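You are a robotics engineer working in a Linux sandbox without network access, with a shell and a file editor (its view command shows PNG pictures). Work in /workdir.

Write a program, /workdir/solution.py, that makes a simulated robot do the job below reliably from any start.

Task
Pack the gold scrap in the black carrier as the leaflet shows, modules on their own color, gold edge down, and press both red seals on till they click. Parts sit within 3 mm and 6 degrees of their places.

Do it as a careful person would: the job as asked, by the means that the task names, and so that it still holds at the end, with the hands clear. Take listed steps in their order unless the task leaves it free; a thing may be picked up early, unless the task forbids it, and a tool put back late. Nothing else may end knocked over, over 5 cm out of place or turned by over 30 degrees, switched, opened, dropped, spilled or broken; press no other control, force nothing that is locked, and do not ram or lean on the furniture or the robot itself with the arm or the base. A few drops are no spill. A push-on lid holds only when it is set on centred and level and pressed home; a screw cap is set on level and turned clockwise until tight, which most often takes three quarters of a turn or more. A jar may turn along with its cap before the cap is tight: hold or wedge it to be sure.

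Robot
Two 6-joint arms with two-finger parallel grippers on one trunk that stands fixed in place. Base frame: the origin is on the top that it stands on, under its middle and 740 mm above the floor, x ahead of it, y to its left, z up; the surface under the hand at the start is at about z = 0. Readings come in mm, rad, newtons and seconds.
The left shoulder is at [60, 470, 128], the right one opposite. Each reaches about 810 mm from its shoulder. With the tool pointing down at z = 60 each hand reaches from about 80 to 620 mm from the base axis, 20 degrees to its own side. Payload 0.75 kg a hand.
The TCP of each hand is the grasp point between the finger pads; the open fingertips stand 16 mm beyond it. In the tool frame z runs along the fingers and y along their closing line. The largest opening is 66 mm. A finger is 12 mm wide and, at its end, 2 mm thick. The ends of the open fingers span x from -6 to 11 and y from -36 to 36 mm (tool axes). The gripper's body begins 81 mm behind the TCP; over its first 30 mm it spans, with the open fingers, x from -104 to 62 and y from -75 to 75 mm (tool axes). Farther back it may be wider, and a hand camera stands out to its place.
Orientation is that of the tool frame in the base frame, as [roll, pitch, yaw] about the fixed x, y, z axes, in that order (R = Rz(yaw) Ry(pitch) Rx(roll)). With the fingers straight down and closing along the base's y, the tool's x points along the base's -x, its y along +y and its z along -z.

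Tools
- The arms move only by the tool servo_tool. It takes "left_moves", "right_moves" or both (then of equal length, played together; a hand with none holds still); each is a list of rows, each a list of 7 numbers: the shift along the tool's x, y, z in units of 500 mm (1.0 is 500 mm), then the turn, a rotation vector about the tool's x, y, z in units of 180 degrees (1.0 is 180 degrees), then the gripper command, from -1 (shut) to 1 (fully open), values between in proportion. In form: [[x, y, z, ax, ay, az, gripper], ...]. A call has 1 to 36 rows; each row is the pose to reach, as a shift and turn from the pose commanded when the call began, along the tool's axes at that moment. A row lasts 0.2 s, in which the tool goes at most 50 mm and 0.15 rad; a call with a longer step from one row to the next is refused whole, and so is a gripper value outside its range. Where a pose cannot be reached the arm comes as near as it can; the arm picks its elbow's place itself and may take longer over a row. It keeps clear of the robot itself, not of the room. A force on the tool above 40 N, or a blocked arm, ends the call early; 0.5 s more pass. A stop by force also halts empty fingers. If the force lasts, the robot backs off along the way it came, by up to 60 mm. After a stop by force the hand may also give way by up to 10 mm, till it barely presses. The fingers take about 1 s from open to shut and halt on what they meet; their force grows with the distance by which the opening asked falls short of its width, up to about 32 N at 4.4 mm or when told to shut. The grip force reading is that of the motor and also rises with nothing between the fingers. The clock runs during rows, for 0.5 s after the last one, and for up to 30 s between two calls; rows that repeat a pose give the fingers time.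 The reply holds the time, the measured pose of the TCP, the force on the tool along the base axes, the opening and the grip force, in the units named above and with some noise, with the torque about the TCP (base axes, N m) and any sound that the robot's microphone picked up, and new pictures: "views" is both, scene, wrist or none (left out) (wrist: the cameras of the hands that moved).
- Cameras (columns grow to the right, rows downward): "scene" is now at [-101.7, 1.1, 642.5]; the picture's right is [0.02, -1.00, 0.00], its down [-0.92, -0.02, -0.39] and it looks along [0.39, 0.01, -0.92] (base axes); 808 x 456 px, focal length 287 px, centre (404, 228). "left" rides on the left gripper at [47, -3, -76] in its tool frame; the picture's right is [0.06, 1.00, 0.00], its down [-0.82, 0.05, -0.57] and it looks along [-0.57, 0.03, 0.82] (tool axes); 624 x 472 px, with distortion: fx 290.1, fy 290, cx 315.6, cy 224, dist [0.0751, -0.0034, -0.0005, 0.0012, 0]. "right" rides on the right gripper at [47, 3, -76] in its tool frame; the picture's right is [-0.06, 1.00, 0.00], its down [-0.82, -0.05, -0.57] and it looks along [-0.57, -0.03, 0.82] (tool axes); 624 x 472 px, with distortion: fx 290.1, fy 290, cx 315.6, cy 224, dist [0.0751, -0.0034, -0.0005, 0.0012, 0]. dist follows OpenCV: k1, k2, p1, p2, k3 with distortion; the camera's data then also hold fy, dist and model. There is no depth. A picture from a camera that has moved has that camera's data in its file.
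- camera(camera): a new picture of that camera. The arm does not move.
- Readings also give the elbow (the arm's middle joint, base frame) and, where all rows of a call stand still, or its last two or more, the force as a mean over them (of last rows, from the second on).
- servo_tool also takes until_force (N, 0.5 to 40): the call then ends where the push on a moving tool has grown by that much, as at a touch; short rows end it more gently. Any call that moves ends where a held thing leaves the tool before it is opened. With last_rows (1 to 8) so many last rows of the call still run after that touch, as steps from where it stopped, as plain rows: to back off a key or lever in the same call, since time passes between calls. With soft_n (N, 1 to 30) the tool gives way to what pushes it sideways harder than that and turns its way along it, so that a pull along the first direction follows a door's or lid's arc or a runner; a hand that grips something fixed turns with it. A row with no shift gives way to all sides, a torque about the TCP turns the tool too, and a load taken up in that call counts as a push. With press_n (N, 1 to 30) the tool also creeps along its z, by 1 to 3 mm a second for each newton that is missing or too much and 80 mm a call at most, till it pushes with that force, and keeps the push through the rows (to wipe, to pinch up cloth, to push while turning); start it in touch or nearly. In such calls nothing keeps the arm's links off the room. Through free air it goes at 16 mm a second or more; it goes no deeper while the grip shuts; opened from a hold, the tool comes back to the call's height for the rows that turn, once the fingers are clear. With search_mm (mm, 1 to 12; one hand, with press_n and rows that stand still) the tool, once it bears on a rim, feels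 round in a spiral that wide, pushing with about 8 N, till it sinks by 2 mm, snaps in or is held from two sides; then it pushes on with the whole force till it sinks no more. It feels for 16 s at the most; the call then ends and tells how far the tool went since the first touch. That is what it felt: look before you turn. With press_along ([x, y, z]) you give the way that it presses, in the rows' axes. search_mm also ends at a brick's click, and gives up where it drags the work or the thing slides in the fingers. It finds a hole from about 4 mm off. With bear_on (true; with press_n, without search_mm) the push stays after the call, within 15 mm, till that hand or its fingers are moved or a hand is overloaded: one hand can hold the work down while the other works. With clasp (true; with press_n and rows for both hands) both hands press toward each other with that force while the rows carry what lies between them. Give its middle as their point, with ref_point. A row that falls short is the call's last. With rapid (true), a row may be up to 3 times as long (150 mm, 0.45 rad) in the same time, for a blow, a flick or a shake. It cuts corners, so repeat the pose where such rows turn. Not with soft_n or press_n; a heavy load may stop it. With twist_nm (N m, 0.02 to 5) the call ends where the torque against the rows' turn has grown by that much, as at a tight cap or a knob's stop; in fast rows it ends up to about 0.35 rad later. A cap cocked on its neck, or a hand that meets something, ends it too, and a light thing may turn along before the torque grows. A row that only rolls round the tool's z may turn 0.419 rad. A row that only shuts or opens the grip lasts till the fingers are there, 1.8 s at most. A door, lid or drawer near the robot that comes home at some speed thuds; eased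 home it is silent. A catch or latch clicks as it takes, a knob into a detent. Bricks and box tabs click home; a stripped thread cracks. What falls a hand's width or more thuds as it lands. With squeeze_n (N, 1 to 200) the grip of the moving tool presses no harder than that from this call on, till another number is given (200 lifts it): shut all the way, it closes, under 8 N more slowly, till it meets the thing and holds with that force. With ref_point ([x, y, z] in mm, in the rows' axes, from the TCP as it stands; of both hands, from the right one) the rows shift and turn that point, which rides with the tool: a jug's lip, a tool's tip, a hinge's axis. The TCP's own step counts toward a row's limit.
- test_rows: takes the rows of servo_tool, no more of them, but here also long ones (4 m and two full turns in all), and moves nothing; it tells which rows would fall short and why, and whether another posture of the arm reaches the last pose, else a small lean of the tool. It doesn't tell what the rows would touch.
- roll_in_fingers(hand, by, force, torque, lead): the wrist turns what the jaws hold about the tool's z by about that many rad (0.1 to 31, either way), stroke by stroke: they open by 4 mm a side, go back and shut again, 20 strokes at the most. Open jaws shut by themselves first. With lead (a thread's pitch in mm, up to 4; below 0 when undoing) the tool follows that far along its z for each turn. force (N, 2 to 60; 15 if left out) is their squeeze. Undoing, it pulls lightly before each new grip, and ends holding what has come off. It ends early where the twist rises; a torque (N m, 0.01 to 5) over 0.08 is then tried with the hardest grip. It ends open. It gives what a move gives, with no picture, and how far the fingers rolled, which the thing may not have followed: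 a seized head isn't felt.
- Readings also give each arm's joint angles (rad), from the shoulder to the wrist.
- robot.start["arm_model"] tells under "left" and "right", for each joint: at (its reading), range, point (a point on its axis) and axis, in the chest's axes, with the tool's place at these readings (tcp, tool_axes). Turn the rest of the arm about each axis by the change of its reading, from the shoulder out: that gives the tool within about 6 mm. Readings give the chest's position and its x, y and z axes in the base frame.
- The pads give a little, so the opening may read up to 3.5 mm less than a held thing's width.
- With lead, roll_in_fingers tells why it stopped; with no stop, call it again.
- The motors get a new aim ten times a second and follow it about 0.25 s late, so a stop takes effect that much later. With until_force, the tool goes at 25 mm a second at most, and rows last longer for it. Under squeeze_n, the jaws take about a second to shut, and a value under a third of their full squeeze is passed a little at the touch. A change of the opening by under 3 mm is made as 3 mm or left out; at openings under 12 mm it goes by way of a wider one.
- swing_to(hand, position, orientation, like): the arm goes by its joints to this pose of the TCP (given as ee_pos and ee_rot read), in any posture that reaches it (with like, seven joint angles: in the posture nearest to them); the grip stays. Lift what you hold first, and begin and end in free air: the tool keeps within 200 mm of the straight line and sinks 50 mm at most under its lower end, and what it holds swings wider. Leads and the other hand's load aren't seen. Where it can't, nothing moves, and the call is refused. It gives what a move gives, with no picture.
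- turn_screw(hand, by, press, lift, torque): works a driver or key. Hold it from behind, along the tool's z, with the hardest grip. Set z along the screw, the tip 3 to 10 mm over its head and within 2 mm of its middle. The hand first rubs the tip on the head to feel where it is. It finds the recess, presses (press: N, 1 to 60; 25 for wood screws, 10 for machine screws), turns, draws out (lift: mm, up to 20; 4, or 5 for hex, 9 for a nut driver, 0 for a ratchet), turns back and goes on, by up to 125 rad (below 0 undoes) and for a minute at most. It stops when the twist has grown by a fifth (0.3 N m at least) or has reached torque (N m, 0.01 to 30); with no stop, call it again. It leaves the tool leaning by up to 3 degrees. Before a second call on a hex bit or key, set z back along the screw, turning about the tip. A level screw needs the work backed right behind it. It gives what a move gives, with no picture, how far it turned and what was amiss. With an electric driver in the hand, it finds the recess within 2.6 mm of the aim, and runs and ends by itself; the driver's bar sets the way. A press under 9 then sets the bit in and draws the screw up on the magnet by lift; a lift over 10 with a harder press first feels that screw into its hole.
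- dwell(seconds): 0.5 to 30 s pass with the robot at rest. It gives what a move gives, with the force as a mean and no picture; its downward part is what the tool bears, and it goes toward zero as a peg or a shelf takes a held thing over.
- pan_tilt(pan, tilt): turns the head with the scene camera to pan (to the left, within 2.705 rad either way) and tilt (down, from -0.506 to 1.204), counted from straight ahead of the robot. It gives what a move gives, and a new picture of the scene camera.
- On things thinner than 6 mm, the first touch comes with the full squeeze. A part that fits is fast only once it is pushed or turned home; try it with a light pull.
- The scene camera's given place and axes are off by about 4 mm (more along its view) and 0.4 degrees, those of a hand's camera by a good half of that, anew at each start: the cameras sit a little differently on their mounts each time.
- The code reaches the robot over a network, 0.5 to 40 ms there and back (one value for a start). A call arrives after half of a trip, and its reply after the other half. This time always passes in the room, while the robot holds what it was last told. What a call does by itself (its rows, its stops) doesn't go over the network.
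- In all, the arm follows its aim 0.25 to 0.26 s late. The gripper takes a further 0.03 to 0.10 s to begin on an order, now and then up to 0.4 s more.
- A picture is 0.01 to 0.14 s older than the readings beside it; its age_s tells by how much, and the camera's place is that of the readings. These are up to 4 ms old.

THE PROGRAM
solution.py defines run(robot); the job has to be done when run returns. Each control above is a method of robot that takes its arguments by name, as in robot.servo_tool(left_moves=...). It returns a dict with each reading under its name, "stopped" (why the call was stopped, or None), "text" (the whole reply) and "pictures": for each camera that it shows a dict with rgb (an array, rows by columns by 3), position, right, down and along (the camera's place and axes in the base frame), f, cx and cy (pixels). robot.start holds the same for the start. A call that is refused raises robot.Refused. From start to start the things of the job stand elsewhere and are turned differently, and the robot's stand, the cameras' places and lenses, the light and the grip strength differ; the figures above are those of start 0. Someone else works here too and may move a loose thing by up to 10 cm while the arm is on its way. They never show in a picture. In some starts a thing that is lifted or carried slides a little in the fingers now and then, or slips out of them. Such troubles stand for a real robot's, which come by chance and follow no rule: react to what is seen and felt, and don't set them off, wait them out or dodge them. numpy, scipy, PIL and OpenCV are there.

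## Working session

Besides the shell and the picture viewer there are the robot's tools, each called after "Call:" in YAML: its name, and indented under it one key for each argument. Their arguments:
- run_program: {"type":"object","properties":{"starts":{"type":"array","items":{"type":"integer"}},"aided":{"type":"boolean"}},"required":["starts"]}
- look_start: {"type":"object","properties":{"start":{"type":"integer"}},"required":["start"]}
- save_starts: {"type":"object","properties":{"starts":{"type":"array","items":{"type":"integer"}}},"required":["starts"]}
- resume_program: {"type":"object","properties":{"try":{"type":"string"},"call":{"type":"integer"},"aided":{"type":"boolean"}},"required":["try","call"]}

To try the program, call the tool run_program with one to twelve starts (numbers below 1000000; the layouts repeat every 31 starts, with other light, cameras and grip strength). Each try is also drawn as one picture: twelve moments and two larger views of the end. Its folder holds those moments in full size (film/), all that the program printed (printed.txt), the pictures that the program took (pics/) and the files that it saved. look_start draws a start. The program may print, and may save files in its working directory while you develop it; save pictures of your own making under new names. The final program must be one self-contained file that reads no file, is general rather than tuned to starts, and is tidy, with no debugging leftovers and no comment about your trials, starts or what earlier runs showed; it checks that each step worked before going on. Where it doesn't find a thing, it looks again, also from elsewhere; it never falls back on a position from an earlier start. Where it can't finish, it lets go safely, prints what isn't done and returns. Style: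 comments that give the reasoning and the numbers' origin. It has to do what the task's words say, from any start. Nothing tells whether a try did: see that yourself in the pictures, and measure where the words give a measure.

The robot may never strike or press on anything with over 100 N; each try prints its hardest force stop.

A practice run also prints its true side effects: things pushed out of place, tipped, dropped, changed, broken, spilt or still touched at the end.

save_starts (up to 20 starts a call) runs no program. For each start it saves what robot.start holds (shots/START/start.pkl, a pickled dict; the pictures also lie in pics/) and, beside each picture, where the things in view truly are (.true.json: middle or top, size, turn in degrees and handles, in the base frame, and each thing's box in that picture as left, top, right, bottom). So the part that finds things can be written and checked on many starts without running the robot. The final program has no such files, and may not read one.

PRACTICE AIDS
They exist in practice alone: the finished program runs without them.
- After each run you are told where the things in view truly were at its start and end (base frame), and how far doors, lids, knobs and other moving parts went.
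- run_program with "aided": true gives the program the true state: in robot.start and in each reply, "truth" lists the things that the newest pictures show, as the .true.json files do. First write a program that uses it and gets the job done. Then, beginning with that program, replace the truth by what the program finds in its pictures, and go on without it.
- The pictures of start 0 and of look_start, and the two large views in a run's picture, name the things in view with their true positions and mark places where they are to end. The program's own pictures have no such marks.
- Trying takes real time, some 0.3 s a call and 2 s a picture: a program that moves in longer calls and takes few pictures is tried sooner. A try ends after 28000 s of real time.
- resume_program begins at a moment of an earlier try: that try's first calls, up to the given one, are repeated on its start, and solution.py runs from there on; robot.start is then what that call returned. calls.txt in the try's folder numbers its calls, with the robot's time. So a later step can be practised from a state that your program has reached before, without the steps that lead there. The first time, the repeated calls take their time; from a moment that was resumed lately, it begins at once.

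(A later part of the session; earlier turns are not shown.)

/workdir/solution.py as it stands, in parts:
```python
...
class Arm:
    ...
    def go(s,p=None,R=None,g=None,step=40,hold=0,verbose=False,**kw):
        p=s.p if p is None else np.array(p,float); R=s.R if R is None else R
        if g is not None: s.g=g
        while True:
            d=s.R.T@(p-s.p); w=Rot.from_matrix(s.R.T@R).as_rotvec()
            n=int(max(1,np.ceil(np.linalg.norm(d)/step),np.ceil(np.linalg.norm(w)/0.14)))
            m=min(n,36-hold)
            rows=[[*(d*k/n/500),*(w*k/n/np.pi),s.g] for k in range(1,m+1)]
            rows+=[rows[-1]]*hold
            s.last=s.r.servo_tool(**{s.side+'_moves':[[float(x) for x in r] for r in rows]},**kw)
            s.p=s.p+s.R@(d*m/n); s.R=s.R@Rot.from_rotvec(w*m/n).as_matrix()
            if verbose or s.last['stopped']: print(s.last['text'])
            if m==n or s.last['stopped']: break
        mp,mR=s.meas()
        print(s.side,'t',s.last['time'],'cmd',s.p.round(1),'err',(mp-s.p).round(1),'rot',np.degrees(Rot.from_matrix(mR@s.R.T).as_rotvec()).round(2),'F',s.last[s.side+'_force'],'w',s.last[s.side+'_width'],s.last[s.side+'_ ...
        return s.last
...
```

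View /workdir/v/a.png

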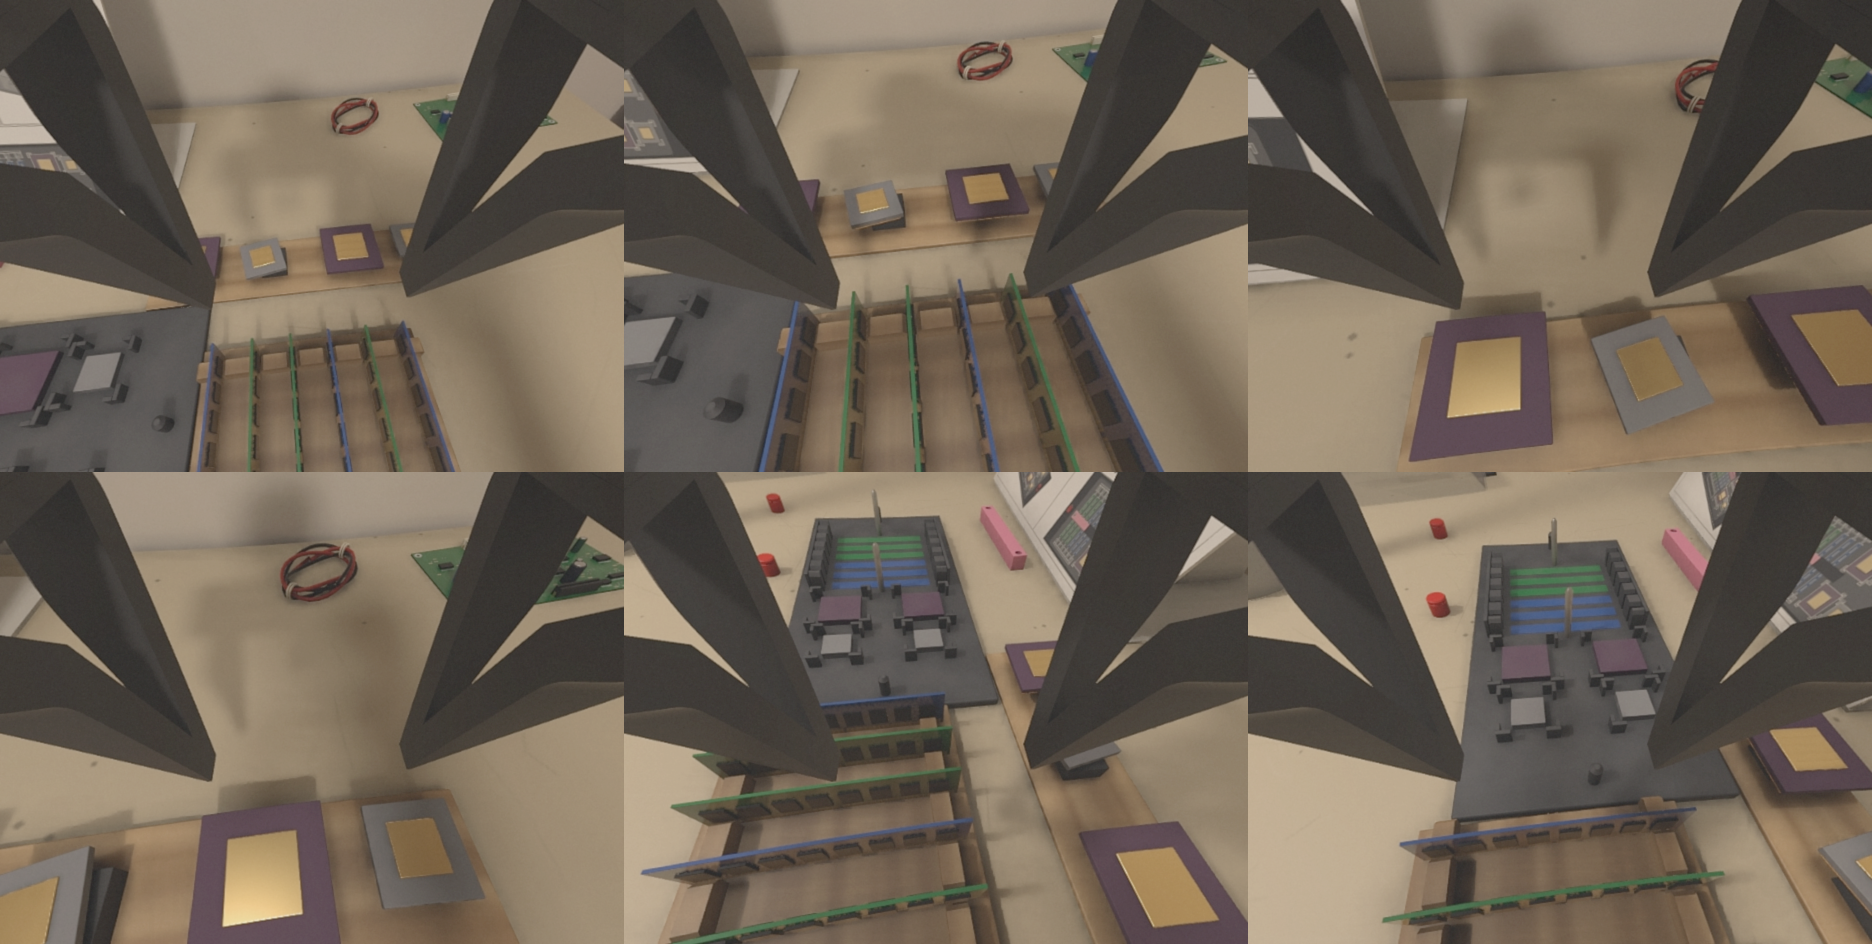

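View /workdir/v/b.png

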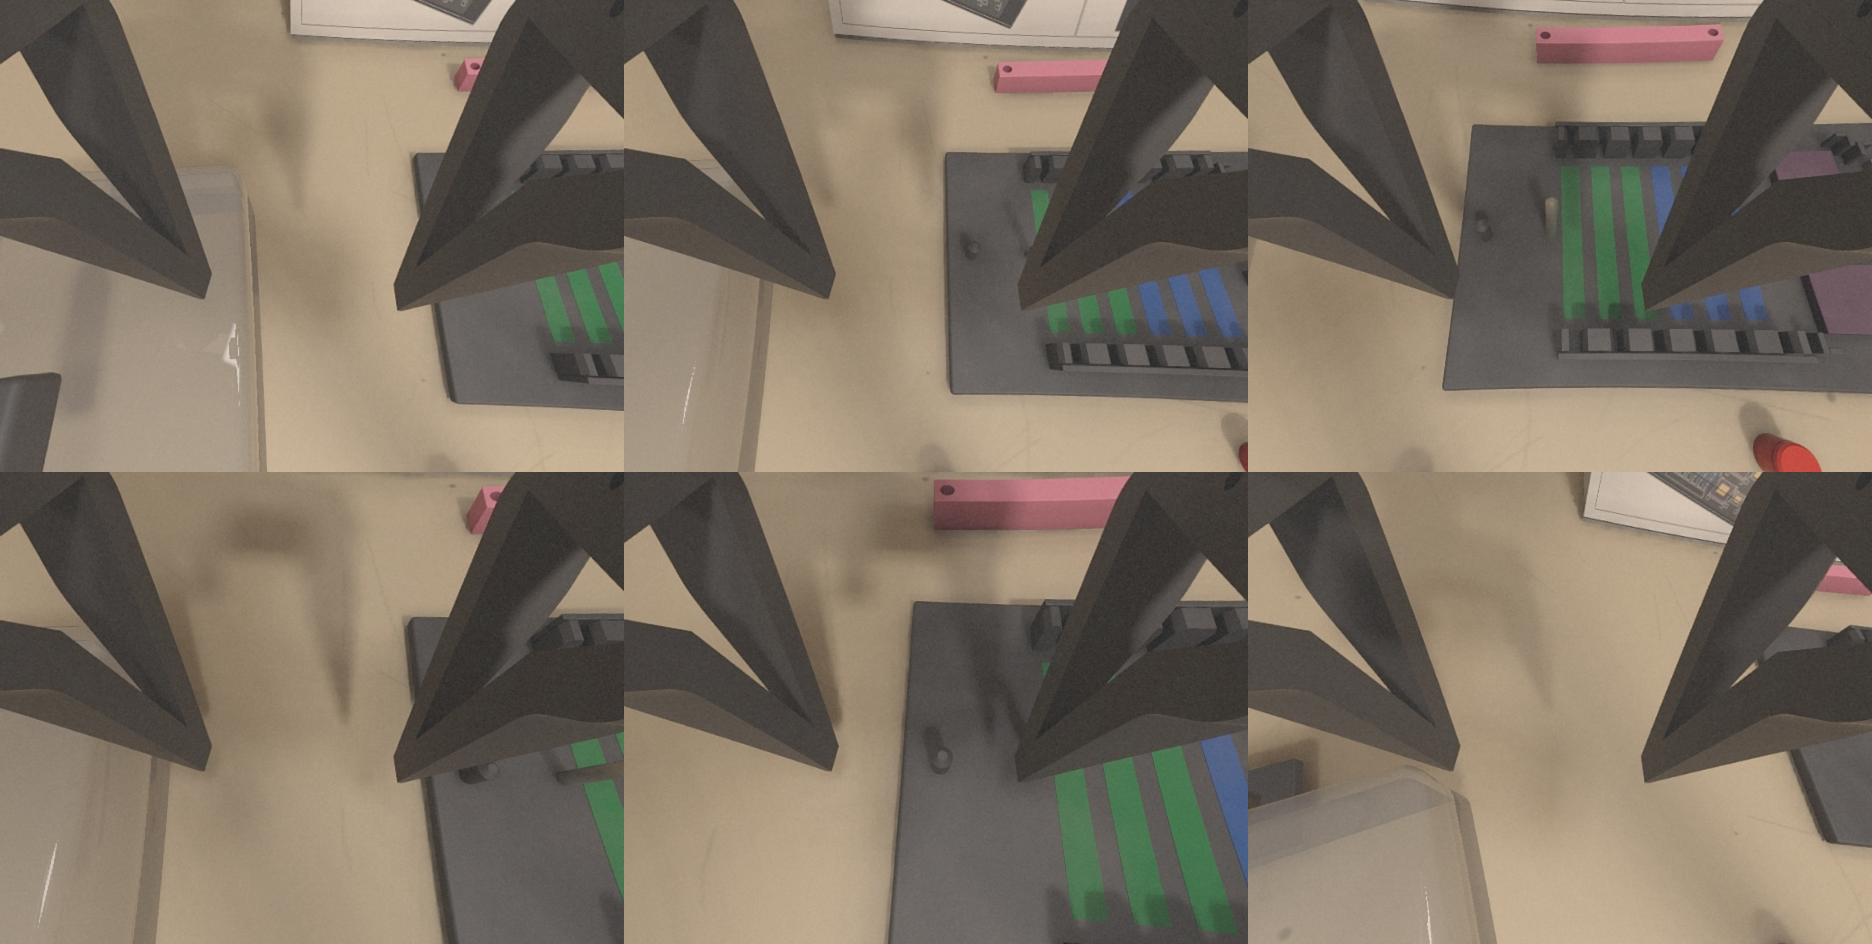

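```bash
cd /workdir; cat > dev/k1.py <<'EOF'
import pickle,json,numpy as np
from scipy.spatial.transform import Rotation as Rot
LOG=pickle.load(open('runs/003_start0/log.pkl','rb'))
print(LOG[0][2].keys(), LOG[0][2]['text'], {k:v for k,v in LOG[0][2]['pictures']['left'].items() if k!='rgb'})
import re
def fk(m,q):
    T=np.eye(4)
    for i in range(7):
        a=np.array(m['axis'][i]); 
        if not a.any(): continue
        a/=np.linalg.norm(a); p=np.array(m['point'][i]); R=Rot.from_rotvec(a*(q[i]-m['at'][i])).as_matrix()
        S=np.eye(4); S[:3,:3]=R; S[:3,3]=p-R@p; T=T@S
    S=np.eye(4); S[:3,:3]=np.array(m['tool_axes']).T; S[:3,3]=m['tcp']
    return T@S
d0=pickle.load(open('shots/0/start.pkl','rb'))
for s in range(31):
    d=pickle.load(open(f'shots/{s}/start.pkl','rb'))
    o=[]
    for side in ['left','right']:
        T=fk(d0['arm_model'][side],d['arm_model'][side]['at'])
        R=Rot.from_euler('xyz',d[side+'_ee_rot']).as_matrix()
        P=d.get('pictures',d)[side]
        C=np.c_[P['right'],P['down'],P['along']]
        o.append(f"{(T[:3,3]+[0,0,128]-d[side+'_ee_pos']).round(1)} {np.degrees(Rot.from_matrix(T[:3,:3]@R.T).magnitude()):.2f} cam {(R.T@(P['position']-d[side+'_ee_pos'])).round(1)} {np.degrees(Rot.from_matrix(R.T@C).as_euler('xyz')).round(1)} f {P['f']} {P['cx']} {P['cy']} {P['dist'][:2]} {P['rgb'].shape[:2]}")
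    if s<8: print(s,'\n  '.join(o))
    for t in json.load(open(f'shots/{s}/pics/000_scene.true.json'))['things']:
        if t['tilt']!=0: print('   tilt',s,t)
EOF
python3 dev/k1.py; for s in $(seq 0 30); do python3 -c "
import json
print($s,sorted(set((t['name'][:9],tuple(t['size'])) for t in json.load(open('shots/$s/pics/000_scene.true.json'))['things'] if t['name'] not in ('packing leaflet','hank of wire'))))"; done | cut -d' ' -f2- | sort | uniq -c
```

```text
dict_keys(['stopped', 'text', 'taken', 'truth', 'pictures']) taken {'position': array([247.8, -14.4, 298.4]), 'right': array([-0.0653,  0.9979, -0.0073]), 'down': array([0.6672, 0.049 , 0.7432]), 'along': array([ 0.742 ,  0.0437, -0.6691]), 'f': 290.1, 'cx': 315.6, 'cy': 224.0, 'fy': 290.0, 'dist': array([ 0.0751, -0.0034, -0.0005,  0.0012,  0.    ]), 'model': 'radial', 'age_s': 0.136}
0 [ 0.1  0.  -0.2] 0.07 cam [ 46.6  -2.3 -75.2] [-35.    0.   86.5] f 290.1 315.6 224.0 [ 0.0751 -0.0034] (472, 624)
  [-0.1 -0.1 -0.1] 0.05 cam [ 46.6   1.9 -75.9] [-35.   -0.   93.3] f 290.1 315.6 224.0 [ 0.0751 -0.0034] (472, 624)
1 [ 0.1  0.2 -0.3] 0.07 cam [ 46.3  -3.2 -75.1] [-35.   -0.   86.5] f 290.1 315.6 224.0 [ 0.0751 -0.0034] (472, 624)
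  [0.1 0.  0. ] 0.06 cam [ 47.7   2.1 -75.8] [-35.1  -0.   93.4] f 290.1 315.6 224.0 [ 0.0751 -0.0034] (472, 624)
2 [0.2 0.  0.3] 0.09 cam [ 46.   -2.8 -75.6] [-35.1   0.   86.5] f 290.1 315.6 224.0 [ 0.0751 -0.0034] (472, 624)
  [ 0.   0.1 -0.2] 0.02 cam [ 47.1   1.9 -75.7] [-35.   -0.   93.4] f 290.1 315.6 224.0 [ 0.0751 -0.0034] (472, 624)
3 [ 0.2 -0.  -0.1] 0.03 cam [ 46.9  -3.6 -75.2] [-35.1  -0.1  86.6] f 290.1 315.6 224.0 [ 0.0751 -0.0034] (472, 624)
  [ 0.1 -0.   0.2] 0.04 cam [ 48.    3.  -75.9] [-35.1  -0.1  93.4] f 290.1 315.6 224.0 [ 0.0751 -0.0034] (472, 624)
4 [0.  0.1 0.1] 0.04 cam [ 47.7  -2.5 -75.3] [-35.1   0.   86.5] f 290.1 315.6 224.0 [ 0.0751 -0.0034] (472, 624)
  [-0.   0.   0.1] 0.09 cam [ 45.9   3.5 -76.1] [-35.    0.1  93.3] f 290.1 315.6 224.0 [ 0.0751 -0.0034] (472, 624)
5 [-0.1 -0.1 -0. ] 0.04 cam [ 46.5  -2.7 -75.4] [-35.2  -0.   86.6] f 290.1 315.6 224.0 [ 0.0751 -0.0034] (472, 624)
  [-0.   0.1 -0.1] 0.06 cam [ 47.    1.7 -75.9] [-35.1   0.   93.4] f 290.1 315.6 224.0 [ 0.0751 -0.0034] (472, 624)
6 [-0.2  0.1 -0.1] 0.04 cam [ 47.3  -3.6 -75.1] [-35.1  -0.   86.5] f 290.1 315.6 224.0 [ 0.0751 -0.0034] (472, 624)
  [-0.1 -0.2  0.3] 0.02 cam [ 48.    3.5 -76.2] [-35.1  -0.   93.4] f 290.1 315.6 224.0 [ 0.0751 -0.0034] (472, 624)
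7 [0.1 0.1 0.1] 0.08 cam [ 47.3  -3.6 -75.2] [-35.1   0.1  86.6] f 290.1 315.6 224.0 [ 0.0751 -0.0034] (472, 624)
  [-0.1  0.2 -0.1] 0.05 cam [ 47.7   3.9 -75.9] [-35.    0.   93.5] f 290.1 315.6 224.0 [ 0.0751 -0.0034] (472, 624)
   tilt 7 {'name': 'small ceramic chip', 'centre': [432.0, -227.0, 17.0], 'size': [35.0, 35.0, 8.0], 'yaw': -96.0, 'tilt': 30, 'foot_top_z': [4.0, 30.0], 'box': [502, 188, 515, 200]}
   tilt 18 {'name': 'small ceramic chip', 'centre': [415.0, -347.0, 19.0], 'size': [35.0, 35.0, 8.0], 'yaw': -90.0, 'tilt': 41, 'foot_top_z': [4.0, 33.0], 'box': [517, 162, 532, 177]}
   tilt 20 {'name': 'small ceramic chip', 'centre': [426.0, -180.0, 19.0], 'size': [35.0, 35.0, 8.0], 'yaw': -86.0, 'tilt': 39, 'foot_top_z': [4.0, 33.0], 'box': [550, 183, 567, 197]}
   tilt 21 {'name': 'small ceramic chip', 'centre': [430.0, -260.0, 19.0], 'size': [35.0, 35.0, 8.0], 'yaw': -84.0, 'tilt': 37, 'foot_top_z': [4.0, 33.0], 'box': [538, 194, 551, 212]}
   tilt 21 {'name': 'small ceramic chip', 'centre': [445.0, -384.0, 19.0], 'size': [35.0, 35.0, 8.0], 'yaw': -91.0, 'tilt': 40, 'foot_top_z': [4.0, 33.0], 'box': [587, 199, 609, 206]}
   tilt 25 {'name': 'small ceramic chip', 'centre': [435.0, -363.0, 17.0], 'size': [35.0, 35.0, 8.0], 'yaw': -86.0, 'tilt': 33, 'foot_top_z': [4.0, 30.0], 'box': [508, 154, 524, 169]}
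     31 [('carrier l', (332.0, 158.0, 74.0)), ('keeper ba', (140.0, 16.0, 16.0)), ('large cer', (49.0, 49.0, 8.0)), ('memory mo', (4.0, 133.0, 30.0)), ('press sea', (18.0, 18.0, 17.0)), ('shipping ', (336.0, 168.0, 52.0)), ('small cer', (35.0, 35.0, 8.0))]
```

```bash
cd /workdir; cat > dev/base.py <<'EOF'
import numpy as np, cv2, pickle, time
from scipy.spatial.transform import Rotation as Rot
np.set_printoptions(suppress=True,precision=2,linewidth=200)
DOWN=np.diag([-1.,1,-1])
def Rz(a): return Rot.from_euler('z',a).as_matrix()
def Ry(a): return Rot.from_euler('y',a).as_matrix()
def Rx(a): return Rot.from_euler('x',a).as_matrix()
def pose(R=np.eye(3),p=(0,0,0)):
    T=np.eye(4); T[:3,:3]=R; T[:3,3]=p; return T
def inv(T): return pose(T[:3,:3].T,-T[:3,:3].T@T[:3,3])
def rv(R): return Rot.from_matrix(R[:3,:3]).as_rotvec()
def wrap(a): return (a+np.pi)%(2*np.pi)-np.pi
UP,FORE,HAND,BEND=np.hypot(300,60),300.,199.6,np.arctan2(60,300)
LO=np.array([-3.054,-1.815,0.2,-3.054,-1.83,-3.054]); HI=np.array([3.054,1.22,3.1,3.054,2.199,3.054])
def fk(sh,q):
    R1=Rz(q[0]); R2=R1@Ry(q[1]); R3=R2@Ry(q[2])
    w=sh+R2@[60,0,300]+R3@[0,0,FORE]
    R=R3@Rz(q[3])@Ry(q[4])@Rz(q[5])
    return pose(R,w+R[:,2]*HAND)
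def ik(sh,T):
    w=T[:3,3]-T[:3,2]*HAND-sh
    d=np.linalg.norm(w); c=(d*d-UP*UP-FORE*FORE)/(2*UP*FORE)
    if abs(c)>1: return None
    e=np.arccos(c)
    q0=np.arctan2(w[1],w[0]); q1=np.arctan2(np.hypot(w[0],w[1]),w[2])-np.arctan2(FORE*np.sin(e),UP+FORE*c)-BEND; q2=e+BEND
    M=(Rz(q0)@Ry(q1+q2)).T@T[:3,:3]
    return np.array([q0,q1,q2,np.arctan2(M[1,2],M[0,2]),np.arccos(np.clip(M[2,2],-1,1)),np.arctan2(M[2,1],-M[2,0])])
REC=[]
class Arm:
    def __init__(s,robot,side):
        s.r=robot; s.side=side; s.last=robot.start
        s.sh=np.array([60,470. if side=='left' else -470.,128])
        s.T=s.meas(); s.g=1.
    def meas(s):
        return pose(Rot.from_euler('xyz',s.last[s.side+'_ee_rot']).as_matrix(),s.last[s.side+'_ee_pos'])
    def ok(s,T):
        q=ik(s.sh,T); return q is not None and (q>LO+0.02).all() and (q<HI-0.02).all() and q[2]>0.35
    def swing(s,T):
        s.last=s.r.swing_to(hand=s.side,position=[float(x) for x in T[:3,3]],orientation=[float(x) for x in Rot.from_matrix(T[:3,:3]).as_euler('xyz')])
        s.T=T.copy(); s.rep('swing')
    def rep(s,tag='',quiet=False):
        M=s.meas(); qc=ik(s.sh,s.T); qm=ik(s.sh,M)
        REC.append(dict(side=s.side,tag=tag,T=s.T.copy(),M=M,F=s.last[s.side+'_force'],Mo=s.last[s.side+'_moment'],t=s.last['time'],w=s.last[s.side+'_width']))
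        if not quiet: print(s.side[0],tag,'t',s.last['time'],'cmd',s.T[:3,3].round(1),'err',(M-s.T)[:3,3].round(1),'dq',None if qc is None or qm is None else ((qm-qc)*1000).round(1),'F',s.last[s.side+'_force'],'w',s.last[s.side+'_width'],s.last[s.side+'_grasp_force'])
    def go(s,T=None,g=None,step=40,hold=0,tag='',quiet=False,**kw):
        T=s.T if T is None else T
        if not s.ok(T): print('UNREACHABLE',T[:3,3],ik(s.sh,T)); return None
        if g is not None: s.g=g
        while True:
            D=inv(s.T)@T; d=D[:3,3]; w=rv(D)
            n=int(max(1,np.ceil(np.linalg.norm(d)/step),np.ceil(np.linalg.norm(w)/0.14)))
            m=min(n,36-hold)
            rows=[[*(d*k/n/500),*(w*k/n/np.pi),s.g] for k in range(1,m+1)]
            rows+=[rows[-1]]*hold
            s.last=s.r.servo_tool(**{s.side+'_moves':[[float(x) for x in r] for r in rows]},**kw)
            s.T=s.T@pose(Rot.from_rotvec(w*m/n).as_matrix(),d*m/n)
            odd=s.last['stopped'] or 'reach' in s.last['text']
            if odd: print([l for l in s.last['text'].split('\n') if not l.startswith(('left_','right_','chest','head'))]); s.T=s.meas()
            if m==n or odd: break
        s.rep(tag,quiet)
        return s.last
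LOG=[]
def snap(robot,cam,name,arm=None):
    r=robot.camera(camera=cam)
    LOG.append(dict(name=name,cam=cam,pic=r['pictures'][cam],truth=r.get('truth'),M=None if arm is None else arm.meas(),w=None if arm is None else arm.last[arm.side+'_width']))
    return r
def dump():
    pickle.dump(LOG,open('log.pkl','wb')); pickle.dump(REC,open('rec.pkl','wb'))
def aim(at,dist,yaw,pitch):
    """tool pose whose camera looks at 'at' from dist, heading yaw, looking down by pitch"""
    R=Rz(yaw)@Ry(pitch-np.radians(55))@DOWN
    along=R@[-0.574,0,0.819]
    return pose(R,np.array(at)-along*dist-R@[47,0,-76])
EOF
python3 - <<'EOF'
import sys; sys.path.insert(0,'dev')
from base import *
for s in (0,1,5):
  d=pickle.load(open(f'shots/{s}/start.pkl','rb'))
  for side in ('left','right'):
    T=pose(Rot.from_euler('xyz',d[side+'_ee_rot']).as_matrix(),d[side+'_ee_pos'])
    sh=np.array([60,470. if side=='left' else -470.,128])
    q=ik(sh,T); print(q.round(3).tolist(),d[side+'_joint angles'],np.abs(fk(sh,q)-T).max())
EOF
python3 - <<'EOF'
import pickle,cv2,numpy as np
ims=[]
for s in range(0,8):
    d=pickle.load(open(f'/workdir/shots/{s}/start.pkl','rb'))
    row=[]
    for c in ('left','right'):
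        im=d.get('pictures',d)[c]['rgb'][150:250,:,::-1]
        row.append(np.hstack([im[:,170:260],im[:,380:470]]))
    ims.append(np.hstack(row))
a=np.hstack([np.vstack(ims[:4]),np.vstack(ims[4:])])
cv2.imwrite('/workdir/v/a.png',cv2.resize((255*(a/255.)**0.7).astype('uint8'),None,fx=2,fy=2))
EOF
```

```text
[-1.118, 0.681, 0.611, -0.001, 1.873, -1.109] [1.117, 0.686, 0.0, 0.604, 0.002, 1.876, 1.108] 7.638334409421077e-14
[0.086, -0.322, 1.77, -0.002, 1.71, 0.084] [0.086, -0.321, 0.0, 1.768, -0.002, 1.71, 0.084] 5.684341886080802e-14
[-0.856, -0.038, 1.333, 0.001, 1.866, -0.852] [0.855, -0.037, 0.0, 1.332, 0.0, 1.866, 0.852] 5.684341886080802e-14
[0.966, 0.587, 0.774, 0.002, 1.805, 0.956] [0.967, 0.59, 0.0, 0.77, 0.002, 1.806, 0.956] 1.4210854715202004e-14
[-0.721, 0.182, 1.399, -0.0, 1.581, -0.72] [0.723, 0.183, 0.0, 1.396, 0.0, 1.581, 0.719] 5.684341886080802e-14
[0.931, 0.394, 1.09, 0.001, 1.68, 0.924] [0.93, 0.396, 0.0, 1.087, 0.002, 1.681, 0.922] 1.7053025658242404e-13
```

View /workdir/v/a.png

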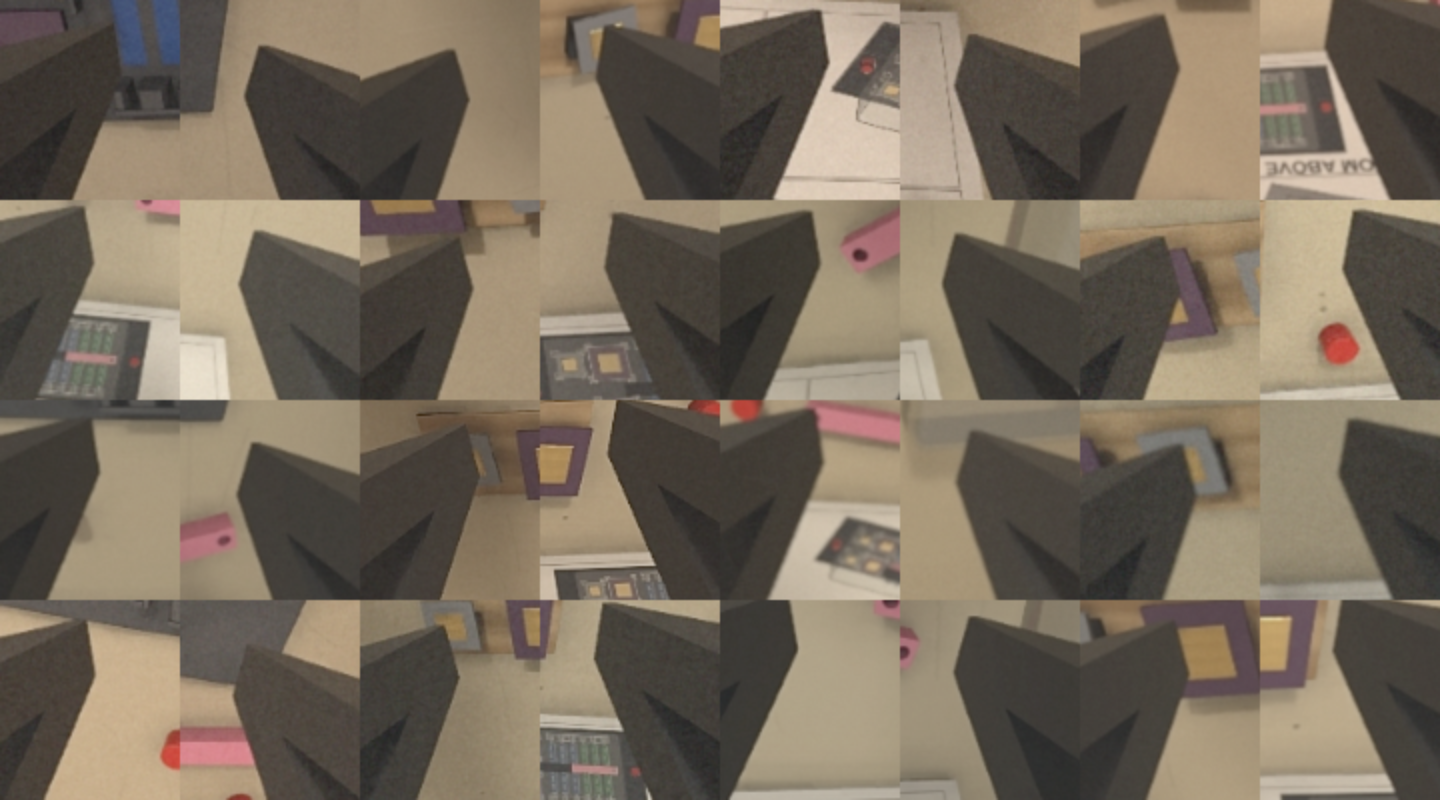

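```bash
cd /workdir; cat dev/base.py > solution.py; cat >> solution.py <<'EOF'
def run(robot):
    L=Arm(robot,'left'); R=Arm(robot,'right')
    R.swing(pose(DOWN,[300,-450,220])); print(R.last['text'])
    L.swing(pose(DOWN,[330,200,200]))
    rad=np.radians
    C=pose(Rz(rad(-102)),[197,30,0])
    def at(T,p): return (T@np.r_[p,1])[:3]
    def view(A,name,p,dist,yaw,pitch,zmin=75):
        T=aim(p,dist,rad(yaw),rad(pitch))
        while T[2,3]<zmin: dist+=5; T=aim(p,dist,rad(yaw),rad(pitch))
        if not A.ok(T): print('skip',name); return
        U=A.T.copy(); U[2,3]=max(U[2,3],120); V=T.copy(); V[2,3]=max(V[2,3],120)
        A.go(U,quiet=True); A.go(V,quiet=True); A.go(T,tag=name,hold=1); snap(robot,A.side,name,A)
    k=0
    for X,Y,dist,yaw,pitch in [(0,0,300,-12,55),(0,0,260,-102,55),(-60,0,170,-12,55),(-60,70,130,-12,45),(-60,70,130,-12,25),(-60,-70,130,168,45),(-60,70,130,-102,40),(-20,0,130,-102,45),(-100,0,130,-102,25),(-140,0,130,-60,30),(-140,0,130,-12,55),(50,0,170,-102,50),(-60,70,130,-55,55),(-40,60,130,-102,65),(-30,0,130,-12,65)]:
        view(L,f'cl{k}',at(C,[X,Y,10]),dist,yaw,pitch); k+=1
    # bar, seal, lid
    for k,(p,dist,yaw,pitch,zm) in enumerate([((379,119,8),140,14,55,40),((379,119,8),150,-76,45,40),((379,119,8),140,-40,35,40),((451,4,8),130,-40,35,40),((451,4,8),130,-40,20,35)]):
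        view(L,f'bar{k}',p,dist,yaw,pitch,zm)
    D=pose(Rz(rad(-169)),[330,382,0])
    for k,(X,Y,dist,yaw,pitch) in enumerate([(0,0,330,11,55),(0,0,280,-79,55),(0,0,280,101,45),(0,0,170,11,55),(0,0,170,101,30),(-150,0,170,11,55),(-150,0,170,101,45),(150,0,170,11,45),(150,0,170,-79,45),(-150,0,170,-79,35)]):
        view(L,f'lid{k}',at(D,[X,Y,30]),dist,yaw,pitch,105)
    L.go(pose(DOWN,[330,382,200]))
    for g in (1,0.5,0,-0.5,-0.75,-1,1):
        L.go(g=g,hold=3); snap(robot,'left',f'gl{g}',L)
    # friction data
    rng=np.random.default_rng(0)
    for base in ([300,300,150],[250,0,120]):
        L.go(pose(DOWN,base),hold=1,tag='base')
        q0=ik(L.sh,L.T)
        for j in range(6):
            for d in (0.03,0.035,0.03,0.025,0.02,0.01,0.0,-0.03,0.0):
                q=q0.copy(); q[j]+=d*(1 if j<3 else 2)
                L.go(fk(L.sh,q),tag=f'j{j}',quiet=True)
    L.go(pose(DOWN,[300,400,220]))
    k=0
    for X,Y,dist,yaw,pitch in [(60,0,250,78,55),(50,0,150,78,55),(100,0,130,78,40),(100,0,130,78,22),(50,40,130,-12,55),(105,40,130,-12,55),(105,-40,130,-12,35),(150,0,130,30,35),(80,-40,130,168,50),(75,0,150,30,65)]:
        view(R,f'cr{k}',at(C,[X,Y,10]),dist,yaw,pitch,60); k+=1
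    for k,(p,dist,yaw,pitch) in enumerate([((285,-270,30),230,0,55),((285,-335,20),170,90,30),((285,-335,20),170,60,40),((340,-300,20),130,0,55),((430,-312,20),130,0,55),((430,-383,20),130,0,30),((430,-383,20),130,90,20),((430,-245,20),130,0,55)]):
        view(R,f'rk{k}',p,dist,yaw,pitch,62)
    R.go(pose(DOWN,[330,-480,200]))
    for g in (1,0.5,0,-0.5,-0.75,-1,1):
        R.go(g=g,hold=3); snap(robot,'right',f'gr{g}',R)
    snap(robot,'scene','s')
    dump()
EOF
```

```text
(no output)
```

Call:
run_program:
  starts: [8]
  aided: true

```text
start 8: the program ran to its end; ended at 319 s after 336 calls; force stops 0; side effects: none; picture: runs/004_start8/film.png
truly, at the start (base frame, mm): shipping carrier middle [197.0, 30.0, 26.0], turned -102.0 degrees; memory module middle [285.0, -231.0, 23.0], turned -90.0 degrees; memory module middle [285.0, -309.0, 23.0], turned -90.0 degrees; memory module middle [285.0, -257.0, 23.0], turned -90.0 degrees; memory module middle [285.0, -335.0, 23.0], turned -90.0 degrees; memory module middle [285.0, -205.0, 23.0], turned -90.0 degrees; memory module middle [285.0, -283.0, 23.0], turned -90.0 degrees; large ceramic chip middle [435.0, -172.0, 20.0], turned -94.0 degrees; large ceramic chip middle [425.0, -312.0, 20.0], turned -92.0 degrees; small ceramic chip middle [430.0, -245.0, 20.0], turned -90.0 degrees; small ceramic chip middle [436.0, -383.0, 20.0], turned -78.0 degrees; keeper bar middle [379.0, 119.0, 8.0], turned -76.0 degrees; carrier lid middle [330.0, 382.0, 37.0], turned -169.0 degrees; press seal middle [451.0, 4.0, 9.0], turned -109.0 degrees; press seal middle [633.0, -241.0, 9.0], turned -82.0 degrees; packing leaflet middle [619.0, 20.0, 133.0], turned -90.0 degrees
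truly, at the end (base frame, mm): shipping carrier middle [197.0, 30.0, 26.0], turned -102.0 degrees; memory module middle [285.0, -231.0, 23.0], turned -90.0 degrees; memory module middle [285.0, -309.0, 23.0], turned -90.0 degrees; memory module middle [285.0, -257.0, 23.0], turned -90.0 degrees; memory module middle [285.0, -335.0, 23.0], turned -90.0 degrees; memory module middle [285.0, -205.0, 23.0], turned -90.0 degrees; memory module middle [285.0, -283.0, 23.0], turned -90.0 degrees; large ceramic chip middle [435.0, -172.0, 20.0], turned -94.0 degrees; large ceramic chip middle [425.0, -312.0, 20.0], turned -92.0 degrees; small ceramic chip middle [430.0, -245.0, 20.0], turned -90.0 degrees; small ceramic chip middle [436.0, -383.0, 20.0], turned -78.0 degrees; keeper bar middle [379.0, 119.0, 8.0], turned -76.0 degrees; carrier lid middle [330.0, 382.0, 37.0], turned -169.0 degrees; press seal middle [451.0, 4.0, 9.0], turned -109.0 degrees; press seal middle [633.0, -241.0, 9.0], turned -82.0 degrees; dead circuit board middle [650.0, -540.0, 8.0], turned -85.0 degrees
d [ 61.8 -51.4 112.7] err [0. 0. 0.] dq [0. 0. 0. 0. 0. 0.] F [0.5, -2.5, 0.6] w 66.0 0.1
r cr7 t 261.0 cmd [  95.3 -157.4   60.7] err [-1.5  3.   3.6] dq [ 4.7 -6.  -5.9 -2.5 -1.1  5.3] F [-0.8, 0.4, 1.8] w 66.0 0.0
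r cr8 t 267.2 cmd [189.6 -50.2  60.9] err [-2.3  3.2  4.7] dq [ 4.5 -7.3 -5.   7.1 -1.2  6.3] F [0.1, 0.2, 0.1] w 66.0 0.1
r cr9 t 273.4 cmd [155.1 -58.5  62.9] err [0.4 2.1 5.7] dq [  0.4 -10.2  -5.3   0.2   0.6  12.1] F [0.0, 0.4, 1.2] w 66.0 0.0
r rk0 t 277.0 cmd [ 200.  -270.   142.4] err [-2.7  1.9 -1.8] dq [  1.   -2.1   8.   16.  -11.9  -7.4] F [1.5, 2.2, -0.2] w 66.0 0.1
r rk1 t 281.9 cmd [ 285.  -420.6   63.4] err [-2.   2.6 -2.2] dq [ -7.9   6.1  12.2  27.3  -2.  -21. ] F [0.8, -0.6, 1.7] w 66.0 0.0
r rk2 t 285.3 cmd [ 252.4 -391.5   68. ] err [-2.1  3.3 -0.4] dq [-1.2 -5.2  8.7 28.  -3.6 -8.5] F [0.0, -0.4, 1.4] w 66.0 0.1
r rk3 t 289.5 cmd [ 303.8 -300.    62.8] err [-2.9  1.9  0.1] dq [ -3.2  -9.8  11.3  25.3 -11.  -11.8] F [0.5, 0.2, 0.2] w 66.0 0.1
r rk4 t 292.7 cmd [ 393.8 -312.    62.8] err [-2.2  2.3 -0.7] dq [ -4.5  -3.6   7.9  27.2  -7.5 -11.7] F [-0.3, -0.4, 1.0] w 66.0 0.0
r rk5 t 296.1 cmd [ 344.4 -383.    63.4] err [-1.7  3.7 -2.6] dq [ -2.3   3.9   4.9  42.3 -16.  -27.1] F [-0.7, -0.3, 0.8] w 66.0 0.1
r rk6 t 301.1 cmd [ 430.  -517.1   63.3] err [-2.7  3.5 -7.3] dq [ -1.9  15.6  14.9  18.2  -4.6 -15.2] F [-0.2, -0.8, 0.8] w 66.0 0.1
r rk7 t 306.1 cmd [ 393.8 -245.    62.8] err [-1.2  2.2 -0.6] dq [ -3.4  -3.1   7.   21.9 -12.   -8.1] F [0.1, 0.4, 1.3] w 66.0 0.0
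r  t 308.1 cmd [ 330. -480.  200.] err [ -2.9   3.  -10.6] dq [-6.7 15.7 21.8 23.6 -5.6 -2.8] F [0.1, -0.1, -1.3] w 66.0 0.0
r  t 309.4 cmd [ 330. -480.  200.] err [ -3.   3. -10.] dq [-6.6 15.7 19.8 23.5 -2.6 -3.7] F [0.3, -0.3, -1.3] w 66.0 0.0
r  t 311.0 cmd [ 330. -480.  200.] err [-3.   3.2 -9.4] dq [-8.2 14.2 19.2 26.6 -2.3 -5.5] F [1.1, 1.0, -0.7] w 50.0 0.0
r  t 312.5 cmd [ 330. -480.  200.] err [-3.   2.6 -8.9] dq [-9.6 14.  17.7 25.5 -0.5 -7.8] F [-1.0, -0.1, -1.1] w 33.0 0.0
r  t 314.1 cmd [ 330. -480.  200.] err [-2.6  2.9 -8.2] dq [-8.6 11.6 17.4 25.7 -2.9 -5.9] F [1.0, 0.2, -0.3] w 17.1 0.1
r  t 315.7 cmd [ 330. -480.  200.] err [-2.4  2.4 -8.1] dq [-9.  10.3 18.2 23.8 -5.5 -7.2] F [1.4, -0.5, -0.4] w 8.0 0.0
r  t 317.2 cmd [ 330. -480.  200.] err [-2.3  2.8 -8. ] dq [-8.2 11.2 17.1 24.8 -4.2 -6.5] F [0.1, 0.0, -0.1] w 0.0 16.3
r  t 319.4 cmd [ 330. -480.  200.] err [-2.1  2.8 -7.8] dq [-9.  10.5 17.1 25.9 -5.4 -6.4] F [1.0, 0.2, -1.0] w 66.0 0.0
```

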